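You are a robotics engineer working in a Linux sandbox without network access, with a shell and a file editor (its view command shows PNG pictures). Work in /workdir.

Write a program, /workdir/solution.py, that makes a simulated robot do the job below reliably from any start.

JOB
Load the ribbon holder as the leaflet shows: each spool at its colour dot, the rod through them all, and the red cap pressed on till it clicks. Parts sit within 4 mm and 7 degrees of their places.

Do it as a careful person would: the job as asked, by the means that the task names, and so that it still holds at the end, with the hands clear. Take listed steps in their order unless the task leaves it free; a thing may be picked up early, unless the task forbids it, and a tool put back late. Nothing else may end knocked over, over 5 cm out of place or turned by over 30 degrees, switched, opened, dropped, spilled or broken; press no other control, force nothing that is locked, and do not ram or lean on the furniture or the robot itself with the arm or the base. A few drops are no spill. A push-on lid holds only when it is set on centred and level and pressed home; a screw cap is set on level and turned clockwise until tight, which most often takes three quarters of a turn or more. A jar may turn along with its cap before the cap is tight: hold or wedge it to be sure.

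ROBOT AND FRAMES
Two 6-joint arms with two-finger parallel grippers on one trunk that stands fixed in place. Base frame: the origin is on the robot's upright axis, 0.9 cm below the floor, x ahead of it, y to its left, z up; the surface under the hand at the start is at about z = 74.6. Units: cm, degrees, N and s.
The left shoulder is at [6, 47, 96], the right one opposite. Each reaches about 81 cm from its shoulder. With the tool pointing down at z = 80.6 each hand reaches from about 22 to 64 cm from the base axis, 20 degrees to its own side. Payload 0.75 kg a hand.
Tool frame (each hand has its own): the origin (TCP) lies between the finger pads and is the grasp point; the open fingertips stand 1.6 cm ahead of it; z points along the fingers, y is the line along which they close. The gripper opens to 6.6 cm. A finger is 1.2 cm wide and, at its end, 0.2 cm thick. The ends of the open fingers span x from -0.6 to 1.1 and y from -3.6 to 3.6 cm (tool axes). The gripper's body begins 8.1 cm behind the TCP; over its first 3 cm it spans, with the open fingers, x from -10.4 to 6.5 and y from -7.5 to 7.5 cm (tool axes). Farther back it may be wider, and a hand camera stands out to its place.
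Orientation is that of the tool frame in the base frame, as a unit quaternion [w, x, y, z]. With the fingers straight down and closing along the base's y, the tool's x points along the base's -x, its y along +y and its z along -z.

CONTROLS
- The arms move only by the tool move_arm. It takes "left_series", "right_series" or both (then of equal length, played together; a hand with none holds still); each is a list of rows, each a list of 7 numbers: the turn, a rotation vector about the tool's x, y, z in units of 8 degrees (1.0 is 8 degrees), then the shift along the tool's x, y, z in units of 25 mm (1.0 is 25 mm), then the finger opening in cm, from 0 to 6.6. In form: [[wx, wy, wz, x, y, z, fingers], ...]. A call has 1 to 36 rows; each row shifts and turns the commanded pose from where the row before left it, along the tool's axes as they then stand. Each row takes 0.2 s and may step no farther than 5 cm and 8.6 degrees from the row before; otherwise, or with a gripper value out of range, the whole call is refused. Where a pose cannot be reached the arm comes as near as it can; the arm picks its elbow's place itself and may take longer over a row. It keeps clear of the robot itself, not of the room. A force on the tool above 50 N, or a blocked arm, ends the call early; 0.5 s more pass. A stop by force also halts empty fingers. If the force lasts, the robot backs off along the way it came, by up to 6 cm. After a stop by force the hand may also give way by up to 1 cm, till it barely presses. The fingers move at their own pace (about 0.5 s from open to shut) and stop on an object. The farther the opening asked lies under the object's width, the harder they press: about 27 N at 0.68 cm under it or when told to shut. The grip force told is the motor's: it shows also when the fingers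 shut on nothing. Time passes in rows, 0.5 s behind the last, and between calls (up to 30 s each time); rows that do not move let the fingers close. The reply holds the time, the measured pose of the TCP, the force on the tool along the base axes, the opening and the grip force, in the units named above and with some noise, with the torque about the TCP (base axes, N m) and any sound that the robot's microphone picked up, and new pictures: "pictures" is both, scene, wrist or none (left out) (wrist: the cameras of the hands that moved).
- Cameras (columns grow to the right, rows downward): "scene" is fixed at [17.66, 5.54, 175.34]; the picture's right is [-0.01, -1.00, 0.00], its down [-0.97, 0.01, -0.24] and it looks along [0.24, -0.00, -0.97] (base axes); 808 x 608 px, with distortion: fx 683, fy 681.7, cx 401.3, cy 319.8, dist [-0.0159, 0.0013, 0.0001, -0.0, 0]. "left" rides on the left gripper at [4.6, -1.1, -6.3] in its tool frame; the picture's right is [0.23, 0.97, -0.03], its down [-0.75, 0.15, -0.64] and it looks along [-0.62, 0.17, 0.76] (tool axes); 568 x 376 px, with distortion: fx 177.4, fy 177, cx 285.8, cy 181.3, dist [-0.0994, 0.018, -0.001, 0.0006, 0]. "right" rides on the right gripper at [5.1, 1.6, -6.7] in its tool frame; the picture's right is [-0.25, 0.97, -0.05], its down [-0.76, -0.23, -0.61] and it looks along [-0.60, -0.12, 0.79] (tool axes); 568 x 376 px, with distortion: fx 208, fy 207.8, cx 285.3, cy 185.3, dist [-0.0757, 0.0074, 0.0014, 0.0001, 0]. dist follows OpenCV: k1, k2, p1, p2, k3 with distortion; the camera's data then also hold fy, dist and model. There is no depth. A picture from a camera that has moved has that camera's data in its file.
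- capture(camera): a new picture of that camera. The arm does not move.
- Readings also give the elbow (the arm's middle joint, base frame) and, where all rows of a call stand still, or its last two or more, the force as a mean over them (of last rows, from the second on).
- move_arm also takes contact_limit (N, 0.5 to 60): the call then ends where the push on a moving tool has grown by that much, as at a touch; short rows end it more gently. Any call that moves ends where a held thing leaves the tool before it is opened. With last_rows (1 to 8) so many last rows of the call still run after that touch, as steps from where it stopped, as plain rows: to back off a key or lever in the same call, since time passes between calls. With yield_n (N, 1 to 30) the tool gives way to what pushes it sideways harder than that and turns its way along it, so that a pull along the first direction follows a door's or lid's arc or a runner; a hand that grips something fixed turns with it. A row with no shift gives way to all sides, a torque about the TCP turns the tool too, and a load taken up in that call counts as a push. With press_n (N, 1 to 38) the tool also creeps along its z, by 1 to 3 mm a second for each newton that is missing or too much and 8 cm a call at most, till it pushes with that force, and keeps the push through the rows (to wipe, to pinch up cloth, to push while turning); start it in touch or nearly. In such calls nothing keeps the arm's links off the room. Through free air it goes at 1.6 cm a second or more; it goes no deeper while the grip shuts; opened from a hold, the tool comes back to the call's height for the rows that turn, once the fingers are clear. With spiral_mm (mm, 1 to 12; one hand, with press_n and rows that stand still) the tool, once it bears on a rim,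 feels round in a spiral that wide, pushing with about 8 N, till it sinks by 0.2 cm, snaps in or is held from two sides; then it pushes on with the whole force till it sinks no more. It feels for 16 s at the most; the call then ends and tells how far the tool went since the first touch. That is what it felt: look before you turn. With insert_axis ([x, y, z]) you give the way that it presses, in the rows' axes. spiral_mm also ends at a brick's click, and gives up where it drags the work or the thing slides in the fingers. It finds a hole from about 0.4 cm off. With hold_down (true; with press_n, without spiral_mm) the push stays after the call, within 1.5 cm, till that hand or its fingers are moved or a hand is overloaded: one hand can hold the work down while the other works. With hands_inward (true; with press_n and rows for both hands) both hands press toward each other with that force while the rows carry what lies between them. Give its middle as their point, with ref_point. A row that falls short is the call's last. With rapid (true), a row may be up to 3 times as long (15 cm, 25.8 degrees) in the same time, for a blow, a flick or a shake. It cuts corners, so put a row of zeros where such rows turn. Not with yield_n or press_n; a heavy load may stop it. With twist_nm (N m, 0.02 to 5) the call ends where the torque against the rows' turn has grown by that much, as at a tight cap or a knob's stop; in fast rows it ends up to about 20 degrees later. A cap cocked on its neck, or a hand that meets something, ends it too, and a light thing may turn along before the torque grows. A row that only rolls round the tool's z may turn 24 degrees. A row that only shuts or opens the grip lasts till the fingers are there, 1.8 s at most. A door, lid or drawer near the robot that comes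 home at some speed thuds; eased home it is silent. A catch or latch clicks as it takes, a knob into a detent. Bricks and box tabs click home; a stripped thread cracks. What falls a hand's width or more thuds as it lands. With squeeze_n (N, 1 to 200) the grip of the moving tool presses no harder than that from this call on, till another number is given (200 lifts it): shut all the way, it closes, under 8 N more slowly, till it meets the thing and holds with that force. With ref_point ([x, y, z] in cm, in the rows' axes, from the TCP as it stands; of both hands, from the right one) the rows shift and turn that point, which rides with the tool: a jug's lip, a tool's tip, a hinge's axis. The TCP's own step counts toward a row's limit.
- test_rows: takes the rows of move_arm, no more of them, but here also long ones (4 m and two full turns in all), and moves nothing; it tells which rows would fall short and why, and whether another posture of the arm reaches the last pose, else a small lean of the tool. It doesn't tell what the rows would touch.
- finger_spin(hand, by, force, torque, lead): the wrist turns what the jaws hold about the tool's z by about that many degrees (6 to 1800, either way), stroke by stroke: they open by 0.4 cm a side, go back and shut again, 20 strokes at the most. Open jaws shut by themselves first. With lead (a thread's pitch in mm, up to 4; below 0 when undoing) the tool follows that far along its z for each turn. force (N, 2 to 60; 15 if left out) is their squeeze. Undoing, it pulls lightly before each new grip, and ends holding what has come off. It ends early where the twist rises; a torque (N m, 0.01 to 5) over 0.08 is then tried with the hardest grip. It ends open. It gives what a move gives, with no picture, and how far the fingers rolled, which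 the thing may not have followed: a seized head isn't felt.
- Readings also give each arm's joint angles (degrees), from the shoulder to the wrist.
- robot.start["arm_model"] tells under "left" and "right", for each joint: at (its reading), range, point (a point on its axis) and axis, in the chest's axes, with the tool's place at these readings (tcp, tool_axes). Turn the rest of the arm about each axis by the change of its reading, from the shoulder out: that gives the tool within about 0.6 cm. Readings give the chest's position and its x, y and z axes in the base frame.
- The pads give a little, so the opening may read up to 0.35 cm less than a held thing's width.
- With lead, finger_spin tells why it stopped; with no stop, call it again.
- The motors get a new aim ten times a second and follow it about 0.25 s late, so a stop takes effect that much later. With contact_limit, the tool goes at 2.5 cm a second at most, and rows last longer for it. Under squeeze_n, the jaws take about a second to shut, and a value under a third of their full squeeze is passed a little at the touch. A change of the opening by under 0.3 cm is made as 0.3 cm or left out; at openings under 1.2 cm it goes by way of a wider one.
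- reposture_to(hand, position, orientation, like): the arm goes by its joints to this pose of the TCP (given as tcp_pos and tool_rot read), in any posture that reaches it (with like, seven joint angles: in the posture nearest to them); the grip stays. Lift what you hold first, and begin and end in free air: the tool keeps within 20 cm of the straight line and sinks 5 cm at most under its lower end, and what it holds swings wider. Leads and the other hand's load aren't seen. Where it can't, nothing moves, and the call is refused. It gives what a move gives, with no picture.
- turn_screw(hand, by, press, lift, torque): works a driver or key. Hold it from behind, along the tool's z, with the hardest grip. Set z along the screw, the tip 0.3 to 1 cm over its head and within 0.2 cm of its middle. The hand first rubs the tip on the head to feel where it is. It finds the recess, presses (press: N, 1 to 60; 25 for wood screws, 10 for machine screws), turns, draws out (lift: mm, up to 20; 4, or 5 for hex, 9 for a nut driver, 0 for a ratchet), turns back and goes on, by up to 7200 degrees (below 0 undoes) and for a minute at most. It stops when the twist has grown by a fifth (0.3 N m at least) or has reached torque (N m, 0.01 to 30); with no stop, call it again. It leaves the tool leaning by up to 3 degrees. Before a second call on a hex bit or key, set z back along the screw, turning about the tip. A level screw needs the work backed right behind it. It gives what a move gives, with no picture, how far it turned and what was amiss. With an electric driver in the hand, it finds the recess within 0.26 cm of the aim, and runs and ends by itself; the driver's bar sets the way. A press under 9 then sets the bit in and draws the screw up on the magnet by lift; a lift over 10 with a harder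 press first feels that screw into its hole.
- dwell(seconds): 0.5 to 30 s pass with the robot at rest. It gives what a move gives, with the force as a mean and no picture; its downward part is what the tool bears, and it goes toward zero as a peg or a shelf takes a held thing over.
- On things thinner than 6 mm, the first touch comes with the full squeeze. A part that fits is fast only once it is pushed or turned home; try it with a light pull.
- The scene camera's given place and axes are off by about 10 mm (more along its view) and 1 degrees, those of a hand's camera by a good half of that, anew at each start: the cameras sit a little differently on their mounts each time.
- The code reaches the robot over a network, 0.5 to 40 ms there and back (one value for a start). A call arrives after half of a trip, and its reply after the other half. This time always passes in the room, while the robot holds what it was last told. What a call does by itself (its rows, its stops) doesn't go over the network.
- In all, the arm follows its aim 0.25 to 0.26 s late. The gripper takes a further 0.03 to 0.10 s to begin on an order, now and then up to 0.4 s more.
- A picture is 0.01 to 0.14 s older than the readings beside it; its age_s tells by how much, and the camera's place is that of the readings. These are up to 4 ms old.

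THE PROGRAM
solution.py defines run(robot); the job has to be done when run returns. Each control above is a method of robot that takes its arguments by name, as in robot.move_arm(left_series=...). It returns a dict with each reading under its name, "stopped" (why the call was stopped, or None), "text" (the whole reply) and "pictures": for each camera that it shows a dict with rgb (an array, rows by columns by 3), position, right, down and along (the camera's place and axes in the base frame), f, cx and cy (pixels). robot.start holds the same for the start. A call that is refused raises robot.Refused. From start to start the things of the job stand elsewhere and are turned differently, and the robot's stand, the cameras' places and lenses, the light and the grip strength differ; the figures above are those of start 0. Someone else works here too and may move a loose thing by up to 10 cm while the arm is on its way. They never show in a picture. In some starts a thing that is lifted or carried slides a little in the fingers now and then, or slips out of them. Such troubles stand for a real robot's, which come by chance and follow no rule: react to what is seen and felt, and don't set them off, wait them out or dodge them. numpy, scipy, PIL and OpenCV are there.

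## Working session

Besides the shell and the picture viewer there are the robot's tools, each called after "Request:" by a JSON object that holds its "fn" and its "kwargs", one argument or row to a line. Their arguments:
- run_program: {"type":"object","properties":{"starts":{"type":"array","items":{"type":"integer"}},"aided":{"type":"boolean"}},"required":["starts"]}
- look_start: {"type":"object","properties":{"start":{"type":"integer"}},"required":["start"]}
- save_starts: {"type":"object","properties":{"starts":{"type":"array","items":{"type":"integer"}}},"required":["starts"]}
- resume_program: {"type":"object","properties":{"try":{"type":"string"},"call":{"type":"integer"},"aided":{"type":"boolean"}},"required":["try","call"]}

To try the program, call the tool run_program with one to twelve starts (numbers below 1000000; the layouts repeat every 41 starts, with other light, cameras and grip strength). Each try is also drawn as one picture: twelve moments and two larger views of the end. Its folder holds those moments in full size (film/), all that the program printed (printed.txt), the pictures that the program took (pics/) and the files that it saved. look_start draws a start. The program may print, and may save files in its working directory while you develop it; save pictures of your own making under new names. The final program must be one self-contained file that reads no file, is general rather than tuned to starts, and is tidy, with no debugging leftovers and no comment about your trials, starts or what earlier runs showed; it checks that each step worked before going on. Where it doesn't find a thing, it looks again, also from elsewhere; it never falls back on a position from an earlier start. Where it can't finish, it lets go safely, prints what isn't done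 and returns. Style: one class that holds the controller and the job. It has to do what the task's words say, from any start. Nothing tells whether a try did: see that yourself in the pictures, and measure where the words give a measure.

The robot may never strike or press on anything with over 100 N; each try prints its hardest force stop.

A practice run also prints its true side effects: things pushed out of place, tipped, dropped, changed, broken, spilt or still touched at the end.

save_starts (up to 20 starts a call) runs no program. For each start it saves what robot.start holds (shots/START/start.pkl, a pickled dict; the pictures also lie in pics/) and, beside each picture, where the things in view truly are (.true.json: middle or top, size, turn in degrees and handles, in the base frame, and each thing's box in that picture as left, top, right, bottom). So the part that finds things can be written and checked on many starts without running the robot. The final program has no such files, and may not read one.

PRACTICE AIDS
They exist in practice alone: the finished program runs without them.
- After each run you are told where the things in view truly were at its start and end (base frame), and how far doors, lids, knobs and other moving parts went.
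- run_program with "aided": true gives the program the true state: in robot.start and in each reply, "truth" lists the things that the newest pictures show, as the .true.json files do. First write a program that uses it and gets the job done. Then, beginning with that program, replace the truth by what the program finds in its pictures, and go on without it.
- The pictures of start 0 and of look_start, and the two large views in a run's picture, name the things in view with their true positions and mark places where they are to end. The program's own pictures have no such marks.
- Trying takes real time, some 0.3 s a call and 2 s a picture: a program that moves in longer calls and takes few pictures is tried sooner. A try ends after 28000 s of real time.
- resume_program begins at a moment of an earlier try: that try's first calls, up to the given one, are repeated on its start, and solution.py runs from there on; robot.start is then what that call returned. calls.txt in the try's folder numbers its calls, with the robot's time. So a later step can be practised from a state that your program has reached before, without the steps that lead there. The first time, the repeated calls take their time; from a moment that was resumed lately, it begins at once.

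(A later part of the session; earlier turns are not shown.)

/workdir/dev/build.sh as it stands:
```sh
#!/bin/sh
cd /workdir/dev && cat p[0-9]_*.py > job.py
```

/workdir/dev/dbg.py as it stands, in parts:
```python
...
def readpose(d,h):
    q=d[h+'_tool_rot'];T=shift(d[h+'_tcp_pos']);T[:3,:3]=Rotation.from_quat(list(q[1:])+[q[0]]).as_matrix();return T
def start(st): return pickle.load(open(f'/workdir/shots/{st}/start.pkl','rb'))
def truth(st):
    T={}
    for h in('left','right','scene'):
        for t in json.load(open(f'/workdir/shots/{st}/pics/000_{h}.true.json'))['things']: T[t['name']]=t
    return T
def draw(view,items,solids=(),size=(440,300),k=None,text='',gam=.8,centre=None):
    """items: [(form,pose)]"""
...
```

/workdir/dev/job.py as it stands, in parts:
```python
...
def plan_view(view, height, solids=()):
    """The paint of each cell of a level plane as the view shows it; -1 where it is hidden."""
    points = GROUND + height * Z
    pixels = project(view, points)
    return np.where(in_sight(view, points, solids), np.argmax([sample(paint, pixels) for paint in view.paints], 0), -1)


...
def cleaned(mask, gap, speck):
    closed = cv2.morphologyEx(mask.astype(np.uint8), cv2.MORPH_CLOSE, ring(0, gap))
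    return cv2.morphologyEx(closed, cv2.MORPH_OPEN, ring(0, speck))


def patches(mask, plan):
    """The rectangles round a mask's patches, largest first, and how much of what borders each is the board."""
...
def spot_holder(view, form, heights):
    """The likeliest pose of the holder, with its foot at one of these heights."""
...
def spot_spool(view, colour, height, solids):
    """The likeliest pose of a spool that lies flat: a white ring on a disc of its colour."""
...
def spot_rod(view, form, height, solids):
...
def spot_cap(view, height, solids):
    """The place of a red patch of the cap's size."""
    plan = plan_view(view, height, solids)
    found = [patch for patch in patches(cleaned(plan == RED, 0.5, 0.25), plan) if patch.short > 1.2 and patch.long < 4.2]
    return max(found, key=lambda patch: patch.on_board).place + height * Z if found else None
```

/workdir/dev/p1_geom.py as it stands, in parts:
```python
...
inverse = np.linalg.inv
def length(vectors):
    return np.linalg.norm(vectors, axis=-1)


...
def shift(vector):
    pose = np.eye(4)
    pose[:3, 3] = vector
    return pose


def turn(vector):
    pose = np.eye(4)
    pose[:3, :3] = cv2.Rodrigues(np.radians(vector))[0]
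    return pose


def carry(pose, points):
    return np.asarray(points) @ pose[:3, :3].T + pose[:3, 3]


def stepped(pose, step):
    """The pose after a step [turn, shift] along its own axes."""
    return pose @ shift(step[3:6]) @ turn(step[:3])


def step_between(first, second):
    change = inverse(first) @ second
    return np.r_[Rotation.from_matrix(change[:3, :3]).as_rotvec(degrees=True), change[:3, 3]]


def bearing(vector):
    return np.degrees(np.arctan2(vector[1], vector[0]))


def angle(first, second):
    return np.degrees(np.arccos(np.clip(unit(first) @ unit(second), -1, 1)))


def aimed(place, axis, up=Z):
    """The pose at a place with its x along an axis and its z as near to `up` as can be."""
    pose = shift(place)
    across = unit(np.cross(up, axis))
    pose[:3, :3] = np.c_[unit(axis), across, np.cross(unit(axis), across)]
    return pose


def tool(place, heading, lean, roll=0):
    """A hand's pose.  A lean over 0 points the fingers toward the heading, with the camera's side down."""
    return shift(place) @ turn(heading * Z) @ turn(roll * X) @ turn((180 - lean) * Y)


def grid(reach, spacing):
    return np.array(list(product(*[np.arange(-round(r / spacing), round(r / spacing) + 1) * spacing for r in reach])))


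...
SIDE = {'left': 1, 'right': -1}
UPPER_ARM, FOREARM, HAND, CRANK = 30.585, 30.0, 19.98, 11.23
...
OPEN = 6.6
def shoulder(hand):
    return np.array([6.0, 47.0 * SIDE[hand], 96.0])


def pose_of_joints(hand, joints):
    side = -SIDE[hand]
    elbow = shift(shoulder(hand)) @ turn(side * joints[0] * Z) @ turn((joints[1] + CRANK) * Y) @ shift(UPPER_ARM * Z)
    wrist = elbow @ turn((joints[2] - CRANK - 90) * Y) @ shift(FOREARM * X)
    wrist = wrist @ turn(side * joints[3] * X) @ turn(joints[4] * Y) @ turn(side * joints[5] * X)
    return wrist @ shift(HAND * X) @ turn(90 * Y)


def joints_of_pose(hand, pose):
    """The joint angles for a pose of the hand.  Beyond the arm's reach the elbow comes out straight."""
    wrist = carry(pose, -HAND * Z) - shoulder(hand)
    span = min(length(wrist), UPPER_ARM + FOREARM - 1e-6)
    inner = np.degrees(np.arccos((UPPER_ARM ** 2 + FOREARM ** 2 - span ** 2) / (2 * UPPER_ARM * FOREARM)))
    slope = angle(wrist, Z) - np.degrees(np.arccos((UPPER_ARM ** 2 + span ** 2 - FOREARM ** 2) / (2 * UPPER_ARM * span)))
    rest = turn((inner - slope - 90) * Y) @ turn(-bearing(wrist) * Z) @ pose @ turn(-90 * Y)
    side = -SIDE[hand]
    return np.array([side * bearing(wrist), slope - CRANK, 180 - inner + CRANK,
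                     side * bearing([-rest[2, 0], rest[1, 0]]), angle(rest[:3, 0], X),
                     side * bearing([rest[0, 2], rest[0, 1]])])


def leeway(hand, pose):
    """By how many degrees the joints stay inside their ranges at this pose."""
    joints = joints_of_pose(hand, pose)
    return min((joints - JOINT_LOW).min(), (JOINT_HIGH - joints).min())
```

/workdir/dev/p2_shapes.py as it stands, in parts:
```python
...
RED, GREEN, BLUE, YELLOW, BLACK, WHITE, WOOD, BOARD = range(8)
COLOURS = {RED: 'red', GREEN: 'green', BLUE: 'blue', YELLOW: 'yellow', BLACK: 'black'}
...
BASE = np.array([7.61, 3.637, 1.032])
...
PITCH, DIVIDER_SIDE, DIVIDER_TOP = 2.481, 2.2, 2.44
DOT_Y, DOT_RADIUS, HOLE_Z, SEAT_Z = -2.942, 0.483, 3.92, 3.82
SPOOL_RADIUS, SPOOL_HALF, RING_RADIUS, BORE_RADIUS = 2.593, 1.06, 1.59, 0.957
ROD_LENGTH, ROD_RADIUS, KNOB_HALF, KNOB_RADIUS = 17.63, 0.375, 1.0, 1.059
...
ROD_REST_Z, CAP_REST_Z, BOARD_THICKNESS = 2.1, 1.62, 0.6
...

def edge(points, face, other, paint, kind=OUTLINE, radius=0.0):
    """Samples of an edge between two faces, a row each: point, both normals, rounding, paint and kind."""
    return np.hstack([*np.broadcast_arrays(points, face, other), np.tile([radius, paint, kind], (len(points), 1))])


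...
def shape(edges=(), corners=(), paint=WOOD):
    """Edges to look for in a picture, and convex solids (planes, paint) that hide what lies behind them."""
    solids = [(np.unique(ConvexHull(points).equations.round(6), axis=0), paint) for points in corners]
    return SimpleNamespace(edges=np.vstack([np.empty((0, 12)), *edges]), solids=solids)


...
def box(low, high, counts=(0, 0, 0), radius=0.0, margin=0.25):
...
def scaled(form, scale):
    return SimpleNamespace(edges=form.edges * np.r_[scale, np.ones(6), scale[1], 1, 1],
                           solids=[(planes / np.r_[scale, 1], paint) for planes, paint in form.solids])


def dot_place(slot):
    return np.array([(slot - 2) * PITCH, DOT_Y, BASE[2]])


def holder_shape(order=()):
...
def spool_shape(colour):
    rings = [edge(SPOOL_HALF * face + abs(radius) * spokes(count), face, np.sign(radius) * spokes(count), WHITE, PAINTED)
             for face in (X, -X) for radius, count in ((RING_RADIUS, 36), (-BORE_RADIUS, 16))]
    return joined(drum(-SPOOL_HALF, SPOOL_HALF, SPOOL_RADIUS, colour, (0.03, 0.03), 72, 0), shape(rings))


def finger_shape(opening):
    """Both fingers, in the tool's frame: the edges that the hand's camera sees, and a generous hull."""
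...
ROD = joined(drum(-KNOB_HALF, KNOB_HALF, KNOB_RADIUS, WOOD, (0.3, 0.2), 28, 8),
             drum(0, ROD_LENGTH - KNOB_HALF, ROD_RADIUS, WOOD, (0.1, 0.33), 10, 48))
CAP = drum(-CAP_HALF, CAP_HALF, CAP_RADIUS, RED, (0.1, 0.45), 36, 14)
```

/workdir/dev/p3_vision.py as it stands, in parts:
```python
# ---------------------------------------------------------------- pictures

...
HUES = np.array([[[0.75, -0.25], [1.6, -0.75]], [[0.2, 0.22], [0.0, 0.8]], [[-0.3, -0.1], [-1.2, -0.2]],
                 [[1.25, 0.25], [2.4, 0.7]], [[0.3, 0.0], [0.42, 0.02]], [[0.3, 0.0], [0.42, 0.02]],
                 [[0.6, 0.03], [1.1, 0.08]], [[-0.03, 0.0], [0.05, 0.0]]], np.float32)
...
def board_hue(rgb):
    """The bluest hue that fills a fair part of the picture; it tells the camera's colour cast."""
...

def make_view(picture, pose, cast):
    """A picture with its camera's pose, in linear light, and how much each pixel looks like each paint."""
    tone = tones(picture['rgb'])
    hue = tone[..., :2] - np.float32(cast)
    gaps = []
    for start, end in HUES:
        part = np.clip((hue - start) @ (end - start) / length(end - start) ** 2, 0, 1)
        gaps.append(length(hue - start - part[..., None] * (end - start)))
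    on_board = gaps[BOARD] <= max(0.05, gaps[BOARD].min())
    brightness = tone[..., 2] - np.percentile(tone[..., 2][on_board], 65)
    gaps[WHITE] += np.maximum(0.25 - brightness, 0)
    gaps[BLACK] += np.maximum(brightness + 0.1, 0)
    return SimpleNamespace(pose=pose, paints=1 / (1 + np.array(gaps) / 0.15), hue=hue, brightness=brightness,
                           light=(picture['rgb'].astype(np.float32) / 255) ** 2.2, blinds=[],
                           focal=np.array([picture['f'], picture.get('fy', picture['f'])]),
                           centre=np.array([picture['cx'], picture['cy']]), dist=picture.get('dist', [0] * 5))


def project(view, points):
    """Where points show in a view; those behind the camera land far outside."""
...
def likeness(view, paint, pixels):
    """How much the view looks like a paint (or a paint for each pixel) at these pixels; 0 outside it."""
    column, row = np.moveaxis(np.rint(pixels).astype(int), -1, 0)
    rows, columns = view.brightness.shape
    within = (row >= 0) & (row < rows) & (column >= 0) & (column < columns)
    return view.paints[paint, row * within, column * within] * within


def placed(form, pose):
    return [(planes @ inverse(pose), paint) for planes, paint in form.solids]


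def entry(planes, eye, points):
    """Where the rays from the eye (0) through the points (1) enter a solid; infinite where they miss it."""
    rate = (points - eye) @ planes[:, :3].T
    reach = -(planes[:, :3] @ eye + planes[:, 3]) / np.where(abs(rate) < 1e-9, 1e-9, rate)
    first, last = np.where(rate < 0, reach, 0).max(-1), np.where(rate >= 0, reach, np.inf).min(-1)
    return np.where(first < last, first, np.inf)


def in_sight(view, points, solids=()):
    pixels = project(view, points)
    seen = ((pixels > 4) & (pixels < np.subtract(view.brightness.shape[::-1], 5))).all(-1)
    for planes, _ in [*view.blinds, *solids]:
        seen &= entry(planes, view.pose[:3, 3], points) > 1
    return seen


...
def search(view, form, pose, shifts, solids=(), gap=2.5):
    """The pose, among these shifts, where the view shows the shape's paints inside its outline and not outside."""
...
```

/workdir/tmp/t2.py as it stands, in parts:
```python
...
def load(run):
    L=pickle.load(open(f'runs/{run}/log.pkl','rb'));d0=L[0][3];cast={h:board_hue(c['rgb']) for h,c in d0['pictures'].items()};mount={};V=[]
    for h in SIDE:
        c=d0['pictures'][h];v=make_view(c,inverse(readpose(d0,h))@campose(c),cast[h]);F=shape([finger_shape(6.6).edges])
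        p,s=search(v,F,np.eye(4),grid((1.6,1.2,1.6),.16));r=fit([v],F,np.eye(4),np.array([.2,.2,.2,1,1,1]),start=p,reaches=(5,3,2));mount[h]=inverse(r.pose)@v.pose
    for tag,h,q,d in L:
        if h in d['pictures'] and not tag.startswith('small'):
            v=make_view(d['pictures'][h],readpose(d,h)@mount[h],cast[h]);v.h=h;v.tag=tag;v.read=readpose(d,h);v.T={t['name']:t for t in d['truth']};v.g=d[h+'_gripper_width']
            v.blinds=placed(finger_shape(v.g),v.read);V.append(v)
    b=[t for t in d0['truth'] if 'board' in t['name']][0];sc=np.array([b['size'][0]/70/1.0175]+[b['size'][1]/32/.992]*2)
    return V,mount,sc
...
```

```bash
cd /workdir && python - <<'E'
s=open('/workdir/dev/p1_geom.py').read()
s=s.replace("UPPER_ARM + FOREARM - 1e-6)","UPPER_ARM + FOREARM - 0.2)").replace("Beyond the arm's reach the elbow comes out straight.","Beyond the arm's reach the elbow comes out nearly straight.")
open('/workdir/dev/p1_geom.py','w').write(s)
E
cat > dev/p5_ctrl.py <<'E'
# ---------------------------------------------------------------- the job

HOLDER, ROD_PART, CAP_PART = 'holder', 'rod', 'cap'
PAD = np.array([0.3, 0, 0.6])  # the middle of the finger pads, in the tool's frame
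# How far each joint's command leads its reading after a move down and after a move up its range.
JOINT_LAG = np.array([[-0.3, -1.2, -0.25, -0.6, -0.9, -0.5], [0.3, 0.15, 0.7, 0.6, 0.0, 0.5]])
TRUNK = box((-30, -62, 70), (17, 62, 83.5)).solids


class RibbonJob:
    def __init__(self, robot):
        self.robot = robot
        self.reply = robot.start
        self.heard = ''
        self.casts = {camera: board_hue(picture['rgb']) for camera, picture in robot.start['pictures'].items()}
        self.arms = {hand: SimpleNamespace(command=self.reading(hand), aim=self.reading(hand), opening=OPEN, offset=np.zeros(6),
                                           lag=JOINT_LAG.copy(), way=np.full(6, 0.5), mount=None, load=None, grip=None)
                     for hand in SIDE}
        self.scale = np.ones(3)
        self.board = None
        self.order = ()
        self.shapes = {}
        self.poses = {}

    # ------------------------------------------------------------ motion

    def reading(self, hand):
        pose = shift(self.reply[hand + '_tcp_pos'])
        pose[:3, :3] = Rotation.from_quat(np.roll(self.reply[hand + '_tool_rot'], -1)).as_matrix()
        return pose

    def corrected(self, hand, reading):
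        return pose_of_joints(hand, joints_of_pose(hand, reading) + self.arms[hand].offset)

    def pose(self, hand):
        return self.corrected(hand, self.reading(hand))

    def width(self, hand):
        return self.reply[hand + '_gripper_width']

    def rows(self, hand, poses):
        """Rows that take a hand through these poses; each joint is led by its lag in the way that it moves."""
        arm, rows = self.arms[hand], []
        for pose in poses:
            joints = joints_of_pose(hand, pose)
            arm.way = np.clip(arm.way + (joints - joints_of_pose(hand, arm.aim)) / 0.05, 0, 1)
            command = pose_of_joints(hand, joints - arm.offset + arm.lag[0] + arm.way * (arm.lag[1] - arm.lag[0]))
            for between in line(arm.command, command, 4.5, 8.4):
                rows.append([*map(float, step_between(arm.command, between) / np.repeat([8, 2.5], 3)), float(arm.opening)])
                arm.command = between
            arm.aim = pose
        return rows

    def follow(self, paths, **options):
        """Moves the hands along their paths, together.  Tells whether they got through without a stop."""
        series = {hand + '_series': self.rows(hand, poses) for hand, poses in paths.items()}
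        count = max(map(len, series.values()))
        for rows in series.values():
            rows += [[0.0] * 6 + rows[-1][6:]] * (count - len(rows))
        for first in range(0, count, 36):
            self.reply = self.robot.move_arm(**{name: rows[first:first + 36] for name, rows in series.items()}, **options)
            self.heard += self.reply['text']
            if self.reply['stopped']:
                for hand in paths:
                    self.arms[hand].command, self.arms[hand].aim = self.reading(hand), self.pose(hand)
                return False
        return True

    def slide(self, hand, goal, pace=1.0):
        return self.follow({hand: line(self.arms[hand].aim, goal, pace, 5 * pace)})

    def learn_lag(self, hand):
        """Takes the joints' lags from how the hand has come to rest in free air."""
        arm = self.arms[hand]
        lag = joints_of_pose(hand, arm.command) - joints_of_pose(hand, self.reading(hand))
        arm.lag += np.clip(lag - arm.lag[0] - arm.way * (arm.lag[1] - arm.lag[0]), -3, 3)

    def settle(self, hand, goal, back, tolerance=0.08, tries=3):
        """Brings a hand to a goal in free air, by runs from `back` that take up the friction of every joint."""
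        joints = joints_of_pose(hand, goal)
        run = joints - joints_of_pose(hand, shift(back) @ goal)
        run += np.where(run < 0, -1, 1) * np.maximum([0.1, 0.1, 0.1, 0.3, 0.3, 0.5] - abs(run), 0)
        for _ in range(tries):
            self.follow({hand: [pose_of_joints(hand, joints - part * run) for part in (1, 1, 0.6, 0.3, 0.1, 0)]})
            self.learn_lag(hand)
            if length(step_between(goal, self.pose(hand)) / np.repeat([12, 1], 3)) < tolerance:
                break

    def open_to(self, hand, opening, pace=0.5):
        arm = self.arms[hand]
        openings = np.linspace(arm.opening, opening, int(np.clip(abs(opening - arm.opening) / pace, 1, 30)) + 1)
        self.reply = self.robot.move_arm(**{hand + '_series': [[0.0] * 6 + [float(w)] for w in [*openings[1:], opening]]})
        arm.opening = opening

    def hand_balls(self, hand, opening):
        """Balls (place in the tool's frame, radius) that stand for a hand, its camera and its load."""
        arm, half = self.arms[hand], opening / 2
        half_hand = np.array([[0.1, half + 0.15, 1.4, 0.2], [0.75, half + 0.15, 1.4, 0.2], [0.3, half + 0.4, 0, 0.6],
                              [0.2, half + 0.9, -1.8, 1.1], [0, half + 1.7, -4.5, 2], [2.3, 6.5, -9.2, 1.3], [-2.3, 6.5, -9.2, 1.3],
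                              [0, 2.5, -11, 3.6], [-8.9, 1, -11.3, 2.1], [0, 0, -15, 4], [0, 0, -20, 4]])
        balls = [half_hand, half_hand * [1, -1, 1, 1], [*carry(arm.mount, -Z), 1.3]]
        if arm.load is not None:
            edges = self.shapes[arm.load].edges[::12]
            balls.append(np.c_[carry(arm.grip, edges[:, :3]), edges[:, 9]])
        return np.vstack(balls)

    def clearance(self, hand, pose, solids, opening=OPEN):
        balls = self.hand_balls(hand, opening)
        return (distance(solids, carry(pose, balls[:, :3])) - balls[:, 3]).min()

    def solids(self, *without):
        """The trunk, the leaflet and the parts that were seen, but for those named and those in the hands."""
        without += tuple(arm.load for arm in self.arms.values())
        parts = [placed(self.shapes[name], pose) for name, pose in self.poses.items() if name not in without]
        return sum(parts, TRUNK + ([] if self.board is None else placed(LEAFLET, self.board)))

    def lifted(self, hand, pose):
        """The pose moved up until the hand clears all parts, and toward the robot until it clears the leaflet."""
        if HOLDER not in self.poses:
            return pose
        balls = self.hand_balls(hand, OPEN)
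        floor = self.poses[HOLDER][2, 3] if self.board is None else self.board[2, 3]
        pose = shift(max(0, floor + 8.5 - (carry(pose, balls[:, :3])[:, 2] - balls[:, 3]).min()) * Z) @ pose
        if self.board is not None:
            pose = shift(-1.2 * max(0, 2 - self.clearance(hand, pose, placed(LEAFLET, self.board))) * self.board[:3, 1]) @ pose
        while self.clearance(hand, pose, TRUNK) < 2:
            pose = shift(Z) @ pose
        return pose

    def route(self, hand, goal):
        start = self.arms[hand].aim
        first, last = (joints_of_pose(hand, self.lifted(hand, pose)) for pose in (start, goal))
        count = int(length((last - first) / [3.5, 3.5, 4.5, 9, 7, 9])) + 1
        across = [self.lifted(hand, pose_of_joints(hand, joints)) for joints in np.linspace(first, last, count + 1)]
        return line(start, across[0], 2.5, 8) + across[1:] + line(across[-1], goal, 2, 8)

    def travel(self, hand, goal):
        if not self.follow({hand: self.route(hand, goal)}):
            raise RuntimeError(f'the {hand} arm was stopped on its way')
        self.learn_lag(hand)

    def park(self, *hands):
        goals = {hand: tool((32, 42 * SIDE[hand], 103), 45 * SIDE[hand], 0) for hand in hands}
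        paths = {hand: self.route(hand, goal) for hand, goal in goals.items() if length(step_between(goal, self.arms[hand].aim)) > 1}
        if paths:
            self.follow(paths)

    # ------------------------------------------------------------ looking

    def look(self, hand):
        arm = self.arms[hand]
        self.reply = self.robot.move_arm(**{hand + '_series': [[0.0] * 6 + [float(arm.opening)]]}, pictures='wrist')
        view = make_view(self.reply['pictures'][hand], self.pose(hand) @ arm.mount, self.casts[hand])
        view.hand, view.reading = hand, self.reading(hand)
        view.blinds = sum((placed(finger_shape(self.width(side)), self.pose(side)) for side in SIDE), [])
        return view

    def overview(self):
        picture = self.robot.capture(camera='scene')['pictures']['scene']
        return make_view(picture, camera_pose(picture), self.casts['scene'])

    def viewpoint(self, hand, place, reach, heading, lean=-30, roll=0):
        """A pose, as near to these angles as the arm allows, that shows a place above the fingertips; and its cost."""
        camera = self.arms[hand].mount[:3, 3]
        spot = camera + reach * turn(-20 * Y)[:3, 2] - 0.1 * reach * camera[1] * Y
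        solids = self.solids()
        for change in sorted(grid((8, 3, 2), 1) * [15, 10, 12], key=lambda change: length(change * [0.5, 1, 1])):
            pose = tool(place, *(change + [heading, lean, roll])) @ shift(-spot)
            if angle(pose[:3, 2], -Z) < 62 and leeway(hand, pose) > 6 and self.clearance(hand, pose, solids) > 2.5:
                return pose, length(change)
        return None, np.inf

    def look_at(self, hand, place, reach, *angles):
        pose, _ = self.viewpoint(hand, place, reach, *(angles or [90 * SIDE[hand]]))
        if pose is None:
            return None
        self.park(*(other for other in SIDE if other != hand))
        self.travel(hand, pose)
        return self.look(hand)

    def spot(self, view, name):
        """A first guess at a part's pose from anywhere in a view."""
        floor, solids, form = self.board[2, 3], self.solids(name), self.shapes[name]
        if name == HOLDER:
            return spot_holder(view, form, [floor])
        if name == ROD_PART:
            return spot_rod(view, form, floor + ROD_REST_Z, solids)
        if name == CAP_PART:
            place = spot_cap(view, floor + CAP_REST_Z, solids)
            return None if place is None else aimed(place, self.board[:3, 0])
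        return spot_spool(view, name, floor + SPOOL_HALF, self.solids(*self.poses))

    def measure(self, view, name, guess, slack=0.6):
        """Fits a part that lies near a guess, and notes its pose.  Tells whether it is there."""
        if guess is None:
            return False
        form, solids = self.shapes[name], self.solids(name)
        spread = {HOLDER: [1, 1, 5], ROD_PART: [0.01, 1, 5], CAP_PART: [0.01, 1, 3]}.get(name, [0.01, 6, 6])
        start, _ = search(view, form, guess, grid((slack, slack, min(slack, 0.6)), slack / 6), solids)
        found = fit([view], form, guess, np.r_[spread, 1, 1, 1], solids, start=start)
        if found.share < 0.55 or found.count < (30 if name == CAP_PART else 60):
            return False
        self.poses[name] = found.pose
        return True

    def see(self, view, name):
        return view is not None and (self.measure(view, name, self.poses.get(name)) or self.measure(view, name, self.spot(view, name)))

    def find(self, name):
        """Looks for a part: where it was last, where the scene camera shows it, then all over the table."""
        def places():
            if name in self.poses:
                yield self.middle(name), 20
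            self.park(*SIDE)
            guess = self.spot(self.overview(), name)
            if guess is not None:
                yield self.middle(name, guess), 24
            for x, y in product((0, -20, 20, -40, 40), (-6, 12)):
                yield carry(self.board, (x, y, 0)), 30

        for place, reach in places():
            for hand in sorted(SIDE, key=lambda hand: length(place - shoulder(hand))):
                view = self.look_at(hand, place, reach)
                if self.see(view, name):
                    return
                if view is not None:
                    break
        self.poses.pop(name, None)
        raise RuntimeError(f'the {title(name)} is nowhere to be seen')

    def middle(self, name, pose=None):
        inside = (ROD_LENGTH / 2 - KNOB_HALF) * X * (name == ROD_PART)
        return carry(self.poses[name] if pose is None else pose, inside * self.scale)

    # ------------------------------------------------------------ calibration

    def find_camera(self, hand):
        """Finds where a hand's camera sits from where it sees the fingertips."""
        picture = self.reply['pictures'][hand]
        view = make_view(picture, inverse(self.reading(hand)) @ camera_pose(picture), self.casts[hand])
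        fingers = shape([finger_shape(self.width(hand)).edges])
        start, _ = search(view, fingers, np.eye(4), grid((1.9, 1.3, 1.9), 0.16))
        found = fit([view], fingers, np.eye(4), np.repeat([0.2, 1], 3), reaches=(5, 3, 2), start=start)
        self.arms[hand].mount = inverse(found.pose) @ view.pose
        return found.share > 0.75

    def rough_holder(self, view, guess):
        if view is None or guess is None:
            return None
        start, _ = search(view, self.shapes[HOLDER], guess, grid((3, 3, 1.8), 0.3))
        found = fit([view], self.shapes[HOLDER], guess, np.array([3, 3, 5, 2, 2, 3, 0.04]), (), (12, 8, 8, 5, 5, 3, 2), start)
        if found.share < 0.7 or found.count < 120:
            return None
        view.stretch = length(found.pose[:3, 0])
        view.holder = found.pose @ np.diag([1 / view.stretch, 1, 1, 1])
        return view

    def first_sight(self):
        """Finds the holder, and with it the table's height, from well above the table."""
        self.shapes[HOLDER] = holder_shape()
        for (x, y), hand in product(((38, 24), (38, 12), (34, 34), (28, 20)), ('right', 'left')):
            self.park(*(other for other in SIDE if other != hand))
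            self.travel(hand, tool((x, y * SIDE[hand], 101), 100 * SIDE[hand], -38))
            view = self.look(hand)
            if self.rough_holder(view, spot_holder(view, self.shapes[HOLDER], np.arange(64, 87, 1.5))):
                self.poses[HOLDER] = shift(view.holder[:3, 3]) @ turn(bearing(view.holder[:3, 0]) * Z)
                return view
        raise RuntimeError('the holder is nowhere to be seen')

    def adjust(self, views):
        """Finds the joints' offsets, the holder's pose and its size that best explain these views of it.

        A view that disagrees with the others counts for little.  Gives the size, as a factor on the shape's.
        """
        guess = self.poses[HOLDER]
        seen = [(view.hand, joints_of_pose(view.hand, view.reading), inverse(view.holder) @ view.pose) for view in views]

        def unpack(values):
            return dict(zip(SIDE, values[:12].reshape(2, 6))), stepped(guess, np.r_[0, 0, values[12:16]]), 1 + values[16] / 50

        def misses(values):
            offsets, holder, size = unpack(values)
            errors = []
            for hand, joints, camera in seen:
                camera = holder @ shift((size - 1) * camera[:3, 3]) @ camera
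                error = step_between(camera, pose_of_joints(hand, joints + offsets[hand]) @ self.arms[hand].mount)
                error /= np.repeat([0.4, 0.15], 3)
                errors.append(error / (1 + (length(error) / 5) ** 2) ** 0.25)
            return np.concatenate([*errors, values[:12] / np.tile([1, 1, 1, 2, 2, 2], 2), values[12:16] / 10, values[16:] / 2])

        offsets, self.poses[HOLDER], size = unpack(least_squares(misses, np.zeros(17), ftol=1e-4, max_nfev=20).x)
        for hand, arm in self.arms.items():
            arm.aim = pose_of_joints(hand, joints_of_pose(hand, arm.aim) + offsets[hand] - arm.offset)
            arm.offset = offsets[hand]
        return size

    def find_board(self, views):
        """The board's pose: x along it to the robot's right, y toward the leaflet."""
        holder = self.poses[HOLDER]
        plans = np.array([plan_view(view, holder[2, 3]) for view in views])
        blue = (plans == BOARD).sum(0) > 0.5 * (plans == WHITE).sum(0)
        patch = patches(cleaned(blue, 2, 1.5), plans[0])[0]
        self.board = shift(patch.place + holder[2, 3] * Z) @ turn((patch.heading % 180 - 180) * Z)

    def read_dots(self, views):
        """The dots' colours from the knob's end, and the half turn, if any, that puts them on the holder's -y."""
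        spots = np.array([dot_place(slot) for slot in range(5)])[:, None] + grid((0.2, 0.2, 0), 0.2)
        choices = []
        for half_turn in (np.eye(4), turn(180 * Z)):
            votes = np.zeros((len(HUES), 5))
            for view in views:
                points = carry(view.holder @ half_turn, spots * self.scale)
                seen = in_sight(view, points + 0.1 * Z, placed(self.shapes[HOLDER], view.holder))
                votes += [(likeness(view, paint, project(view, points)) * seen).sum(1) for paint in range(len(HUES))]
            votes = np.log(votes / votes.sum(0) + 1e-6)
            choices += [(votes[order, range(5)].sum(), order, half_turn) for order in permutations(COLOURS)]
        return max(choices, key=lambda choice: choice[0])[1:]

    def set_scale(self, scale):
        self.scale = scale
        forms = {HOLDER: holder_shape(self.order), ROD_PART: ROD, CAP_PART: CAP, **{c: spool_shape(c) for c in COLOURS}}
        self.shapes = {name: scaled(form, scale) for name, form in forms.items()}

    def survey(self):
        """Calibrates both arms on the holder, and finds the board and every part."""
        for hand in SIDE:
            self.find_camera(hand)
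        self.park(*SIDE)
        overview = self.overview()
        views = [self.first_sight()]
        self.find_board([overview, *views])
        for hand, side in reversed(SIDE.items()):
            for reach, heading, lean, roll in ((27, 90, -35, 0), (21, 130, -45, 0), (19, 90, -50, 0), (20, 80, -20, 12),
                                               (21, 30, -25, 0), (23, -20, 5, 0), (24, -60, 20, 0)):
                view = self.look_at(hand, self.middle(HOLDER) + 2 * Z, reach, heading * side, lean, roll * side)
                if self.rough_holder(view, self.poses[HOLDER]):
                    views.append(view)
                    self.adjust(views)
        self.set_scale(np.array([np.median([view.stretch for view in views]), 1, 1]))
        self.order, half_turn = self.read_dots(views)
        self.set_scale(self.scale)
        self.poses[HOLDER] = self.poses[HOLDER] @ half_turn
        for view in views:
            view.holder = fit([view], self.shapes[HOLDER], view.holder @ half_turn, np.repeat([3, 2], 3), reaches=(3, 2)).pose
        self.set_scale(self.scale * self.adjust(views))
        for view in views:
            change = self.corrected(view.hand, view.reading) @ self.arms[view.hand].mount @ inverse(view.pose)
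            view.pose, view.blinds = change @ view.pose, placed(SimpleNamespace(solids=view.blinds), change)
        self.find_board([overview, *views])
        for name in [*COLOURS, ROD_PART, CAP_PART]:
            if not any(self.see(view, name) for view in views[::-2]):
                self.find(name)

E
cat > dev/p6_job.py <<'E'
    # ------------------------------------------------------------ gripping

    def take(self, hand, name, width):
        """Shuts the fingers on a part.  Tells whether they stopped at its width."""
        arm = self.arms[hand]
        self.open_to(hand, max(width - 1.2, 0), 0.4)
        arm.load, arm.grip = name, inverse(self.pose(hand)) @ self.poses[name]
        return width - 0.6 < self.width(hand) < width + 0.3

    def release(self, hand, opening):
        arm = self.arms[hand]
        self.poses[arm.load] = self.pose(hand) @ arm.grip
        self.open_to(hand, opening, 0.4)
        arm.load = None

    def on_holder(self, x, z, holder=None):
        return (self.poses[HOLDER] if holder is None else holder) @ shift(np.array([x, 0, z]) * self.scale)

    # ------------------------------------------------------------ the holder

    def work_rating(self, holder):
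        """How well both hands can work on the holder at this pose; under 0 they can't."""
        stations = [('left', -27, 4, -35), ('left', -8, 4, -35), ('left', 5, 4, -45), ('left', 5, 10, -45),
                    ('right', 13, 4, -35), ('right', 8, 4, -35), ('right', -5, 4, -45), ('right', -5, 10, -45)]
        poses = [(hand, self.on_holder(x, z, holder) @ tool(0 * X, 90 + 90 * SIDE[hand], lean)) for hand, x, z, lean in stations]
        room = self.solids(*self.poses)
        return min(min(leeway(hand, pose) / 8, self.clearance(hand, pose, room) - 1, 3) for hand, pose in poses)

    def free_places(self, twists):
        """Poses on the board where the holder can stand, and how much room it has at each."""
        outline_points = grid((7.5, 4, 0), 1) + 1.2 * Z
        solids = self.solids(HOLDER)
        poses = [self.board @ shift(place + 2 * Y) @ turn(twist * Z) for place in grid((16, 4, 0), 2) for twist in twists]
        rooms = [distance(solids, carry(pose, outline_points)).min() for pose in poses]
        return [(pose, min(room, 3.5)) for pose, room in zip(poses, rooms) if room > 1.5]

    def holder_grips(self):
        """Grips across the holder, at a divider, that can be reached where it stands: hand, tool's pose on it, leeway."""
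        holder, solids = self.poses[HOLDER], self.solids(HOLDER)
        grips = []
        for hand, heading, lean in product(SIDE, (0, 180), (-35, -20, 0, 15)):
            x = PITCH / 2 * np.cos(np.radians(heading)) * (1 if lean > 0 else -1)
            grip = tool(np.array([x, 0, BASE[2] + 0.55]) * self.scale, heading, lean) @ shift((-0.4, 0, -1.35))
            if self.clearance(hand, holder @ grip, solids, 6) > 0.3:
                grips.append((hand, grip, min(leeway(hand, shift(up * Z) @ holder @ grip) for up in (0, 7))))
        return [grip for grip in grips if grip[2] > 2]

    def move_holder(self, hand, grip, goal):
        self.park(*(other for other in SIDE if other != hand))
        self.open_to(hand, 6)
        self.travel(hand, shift(7 * Z) @ self.poses[HOLDER] @ grip)
        if not self.measure(self.look(hand), HOLDER, self.poses[HOLDER]):
            return
        self.slide(hand, shift(1.5 * Z) @ self.poses[HOLDER] @ grip)
        self.settle(hand, shift(0.5 * Z) @ self.poses[HOLDER] @ grip, Z, 0.12)
        self.slide(hand, self.poses[HOLDER] @ grip, 0.25)
        if self.take(hand, HOLDER, 2 * DIVIDER_SIDE * self.scale[1]):
            self.slide(hand, shift(3 * Z) @ self.arms[hand].aim)
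            self.travel(hand, shift(2 * Z) @ goal @ grip)
            self.slide(hand, shift(-0.1 * Z) @ goal @ grip, 0.4)
        self.release(hand, 6)
        self.slide(hand, shift(6 * Z) @ self.arms[hand].aim)

    def set_holder(self):
        """Stands the holder where both hands can work along its axis, with the knob's end to the left."""
        for _ in range(6):
            self.find(HOLDER)
            holder = self.poses[HOLDER]
            on_board = step_between(self.board, holder)
            if abs(on_board[2]) < 12 and on_board[4] > -3 and self.work_rating(holder) > 1.5:
                return
            grips = self.holder_grips()
            goals = [(pose, room + 3 * self.work_rating(pose) - 0.1 * length(pose[:3, 3] - holder[:3, 3])) for pose, room in self.free_places([0])]
            goals = [goal for goal in goals if self.work_rating(goal[0]) > 1.8]
            stops = [(pose, room - 0.2 * abs(pose[1, 3]) - 0.3 * pose[0, 3]) for pose, room in self.free_places([-45, 45])]
            for places in (goals, stops):
                moves = [(rating, min(ease, leeway(hand, pose @ grip), leeway(hand, shift(6 * Z) @ pose @ grip), 20), hand, grip, pose)
                         for (pose, rating), (hand, grip, ease) in product(places, grips)]
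                moves = [move for move in moves if move[1] > 2]
                if moves:
                    self.move_holder(*max(moves, key=lambda move: move[0] + 0.1 * move[1])[2:])
                    break
        raise RuntimeError('the holder could not be set where both hands reach it')

    # ------------------------------------------------------------ the spools

    def seat(self, colour):
        return self.on_holder((self.order.index(colour) - 2) * PITCH, SEAT_Z)

    def spool_grip(self, colour, heading, lean):
        """The tool's pose for a grip across a spool that lies flat."""
        spool = self.poses[colour]
        top = spool[:3, 0] * np.sign(spool[2, 0])
        return aimed(spool[:3, 3], top, -X) @ turn(90 * Y) @ tool(0.4 * Z, heading, lean) @ shift(-PAD)

    def pick_spool(self, colour):
        solids, choices = self.solids(colour), []
        for hand, heading in product(SIDE, range(-180, 180, 10)):
            pose = self.spool_grip(colour, heading, 45)
            path = [pose @ shift(-back * Z) for back in (0, 2.5, 5)]
            ease = min(leeway(hand, step) for step in [*path, shift(8 * Z) @ pose])
            if ease > 0:
                room = min(self.clearance(hand, step, solids) for step in path)
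                choices.append((min(ease, 30) / 30 + min(room, 2) + 3 * min(room, 0.5), hand, heading))
        _, hand, heading = max(choices)
        self.park(*(other for other in SIDE if other != hand))
        self.arms[hand].opening = OPEN
        self.travel(hand, self.spool_grip(colour, heading, 45) @ shift(-6 * Z))
        if not self.measure(self.look(hand), colour, self.poses[colour], 1.5):
            return None
        pose = self.spool_grip(colour, heading, 45)
        self.slide(hand, pose @ shift(-4 * Z))
        self.settle(hand, pose @ shift(-2.5 * Z), -1.5 * pose[:3, 2], 0.15)
        self.slide(hand, pose, 0.6)
        self.take(hand, colour, 2 * SPOOL_RADIUS * self.scale[1])
        return hand

    def held_spool(self, hand, colour, spread):
        """Measures the holder and the spool in the hand in one picture."""
        arm, view = self.arms[hand], self.look(hand)
        guess = self.pose(hand) @ arm.grip
        start, _ = search(view, self.shapes[colour], guess, grid((0.4, 0.4, 0.4), 0.08), self.solids())
        spool = fit([view], self.shapes[colour], guess, spread * np.array([0.01, 3, 3, 0.3, 0.3, 0.3]), self.solids(), start=start)
        arm.grip = inverse(self.pose(hand)) @ spool.pose
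        solids = self.solids(HOLDER) + placed(self.shapes[colour], spool.pose)
        start, _ = search(view, self.shapes[HOLDER], self.poses[HOLDER], grid((0.6, 0.6, 0.2), 0.1), solids)
        holder = fit([view], self.shapes[HOLDER], self.poses[HOLDER], np.array([0.4, 0.4, 2, 0.5, 0.5, 0.15]), solids, start=start)
        self.poses[HOLDER] = holder.pose

    def place_spool(self, hand, colour):
        arm = self.arms[hand]

        def over_seat(height):
            axis = arm.grip[:3, 0] * np.sign(arm.grip[2, 0]) * SIDE[hand]
            return self.seat(colour) @ shift(height * Z) @ inverse(aimed(arm.grip[:3, 3], axis, X - Z))

        self.travel(hand, over_seat(6))
        self.held_spool(hand, colour, 1)
        self.settle(hand, over_seat(5), Z, 0.05)
        self.slide(hand, over_seat(2.6), 0.5)
        self.settle(hand, over_seat(1.6), Z, 0.05)
        self.held_spool(hand, colour, 1)
        self.settle(hand, over_seat(1.6), Z, 0.04, 4)
        self.held_spool(hand, colour, 1)
        self.slide(hand, over_seat(0.1), 0.25)
        self.held_spool(hand, colour, 1)
        self.release(hand, OPEN)
        self.slide(hand, shift(5 * Z) @ arm.aim)
        self.look(hand)

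    def run(self):
        self.survey()
        self.set_holder()
        for slot in (2, 1, 3, 0, 4):
            hand = self.pick_spool(self.order[slot])
            if hand:
                self.place_spool(hand, self.order[slot])
        self.park(*SIDE)


def run(robot):
    RibbonJob(robot).run()
E
python - <<'E'
s=open('/workdir/dev/p1_geom.py').read()
s=s.replace('''def bearing(''','''def line(start, goal, pace, twist):
    """Poses from a start (left out) straight to a goal, at most `pace` cm and `twist` degrees apart."""
    step = step_between(start, goal)
    count = int(max(length(step[:3]) / twist, length(step[3:]) / pace)) + 1
    return [stepped(start, step * (k + 1) / count) for k in range(count)]


def bearing(''')
open('/workdir/dev/p1_geom.py','w').write(s)
s=open('/workdir/dev/p2_shapes.py').read()
s=s.replace('''def edge(''','''def title(name):
    return COLOURS[name] + ' spool' if name in COLOURS else name


def edge(''')
s=s.rstrip('\n')+'''
LEAFLET = shape([], [[[x, y, z] for x in (-24, 24) for y, z in ((15.5, -1), (29.5, 27), (38, 27), (38, -1))]], WHITE)  # on the board

'''
open('/workdir/dev/p2_shapes.py','w').write(s)
s=open('/workdir/dev/p3_vision.py').read()
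s=s.replace('''def make_view(''','''def camera_pose(picture):
    pose = shift(picture['position'])
    pose[:3, :3] = Rotation.from_matrix(np.transpose([picture['right'], picture['down'], picture['along']])).as_matrix()
    return pose


def make_view(''')
s=s.replace('''def entry(''','''def distance(solids, points):
    return np.min([(points @ planes[:, :3].T + planes[:, 3]).max(-1) for planes, _ in solids], 0)


def entry(''')
open('/workdir/dev/p3_vision.py','w').write(s)
E
cat > dev/wrap.py <<'E'
"""Development wrapper: logs calls, truth and fits."""
from dbg import *
import time,traceback,inspect
def tpose(t,sc):
    c=np.array(t['centre'],float);n=t['name']
    if 'holder' in n: return c-[0,0,2.983*sc[1]]
    return c
def tname(n): return {'holder':'ribbon holder','rod':'ribbon rod','cap':'rod end cap'}.get(n) or COLOURS[n]+' ribbon spool'
class Spy:
    def __init__(s,r): s.r=r;s.start=r.start;s.Refused=r.Refused;s.n=0;s.log=[('start',{},r.start)];s.truth={t['name']:t for t in r.start.get('truth',[])}
    def __getattr__(s,name):
        def f(**k):
            d=getattr(s.r,name)(**k);s.n+=1;s.log.append((name,k,d));s.truth.update({t['name']:t for t in d.get('truth') or []})
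            ex={x:d[x] for x in d if x not in s.start and 'mean' not in x and 'allow' not in x and x!='taken'}
            if ex or d['stopped']: print(f'  [{s.n}] !!',d['stopped'],ex)
            return d
        return f
def brief(x):
    if isinstance(x,np.ndarray): return str(x[:3,3]) if x.shape==(4,4) else str(x) if x.size<8 else '..'
    if isinstance(x,(SimpleNamespace,list,dict)) or callable(x): return '.'
    if isinstance(x,tuple): return '('+','.join(map(brief,x))+')'
    if isinstance(x,float): return f'{x:.2f}'
    return str(x)
QUIET={'reading','corrected','pose','width','rows','follow','learn_lag','hand_balls','clearance','solids','lifted','route','viewpoint','middle','on_holder','work_rating','seat','spool_grip','set_scale','spot','see','park','look','free_places','holder_grips'}
def go(robot,main=None,quiet=()):
    spy=Spy(robot);J=RibbonJob(spy);os.makedirs('dbg',exist_ok=True);cnt=[0];fit0=job.fit;t0=time.time();depth=[0]
    def fit(views,form,guess,spread,solids=(),*a,**k):
        r=fit0(views,form,guess,spread,solids,*a,**k);cnt[0]+=1
        name=next((n for n,f in J.shapes.items() if f is form),'x');txt=f'{cnt[0]} c{spy.n} {title(name)} {r.count} {r.share:.2f}'
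        t=spy.truth.get(tname(name)) if name!='x' else None;e=''
        if t: e=f"err {J.middle(name,r.pose)-tpose(t,J.scale)} true yaw {t['yaw']} tilt {t['tilt']}"
        ax=r.pose[:3,0]
        print('  '*depth[0]+'fit',txt,'at',r.pose[:3,3],f'ax {bearing(ax):.1f}/{90-angle(ax,Z):.1f}','d',step_between(guess,r.pose),e)
        cv2.imwrite(f'dbg/{cnt[0]:03d}.jpg',np.hstack([draw(v,[(form,r.pose)],solids,size=(568//len(views),376),text=txt) for v in views]))
        return r
    job.fit=fit
    def wrap(n,f):
        def g(*a,**k):
            leaf=n in('slide','settle','travel','open_to')
            head='  '*depth[0]+f'[{spy.n}] {n}('+','.join(map(brief,a))+')'
            if not leaf and n!='measure': print(head)
            depth[0]+=1
            try: r=f(*a,**k)
            finally: depth[0]-=1
            if n=='open_to': print(head,'->',J.width(a[0]))
            elif leaf: p=J.pose(a[0]);print(head,f'..{spy.n} miss',p[:3,3]-a[1][:3,3],step_between(a[1],p)[:3],'F',J.reply[a[0]+'_wrist_force'])
            elif n=='adjust': print('  '*depth[0]+'  ',r,J.arms['left'].offset,J.arms['right'].offset,J.poses['holder'][:3,3])
            elif r is not None and n not in('measure','look_at','rough_holder'): print('  '*depth[0]+f'{n} ->',brief(r))
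            if n=='survey':
                b=spy.truth.get('blue project board');print('scale',np.round(J.scale,4).tolist(),'order',[COLOURS[c] for c in J.order],'board',J.board[:3,3],bearing(J.board[:3,0]),b and (b['size'][0]/70/1.0175,b['size'][1]/32/.992,b['centre'],b['yaw'],b['foot_top_z']))
            return r
        return g
    for n,f in inspect.getmembers(J,inspect.ismethod):
        if n not in QUIET and n not in quiet and not n.startswith('_'): setattr(J,n,wrap(n,f))
    try: (main or (lambda J:J.run()))(J)
    except Exception: traceback.print_exc(file=sys.stdout)
    print('calls',spy.n,'real',round(time.time()-t0),'cpu',round(time.process_time()),'sim',J.reply['time_s'])
    if not getattr(robot,'replay',False): pickle.dump(spy.log,open('log.pkl','wb'))
E
cat > solution.py <<'E'
import sys; sys.path.insert(0,'/workdir/dev')
import wrap
def run(robot):
    wrap.go(robot)
E
dev/build.sh; python -c "import sys;sys.path.insert(0,'dev');import wrap"
```

```text
(no output)
```

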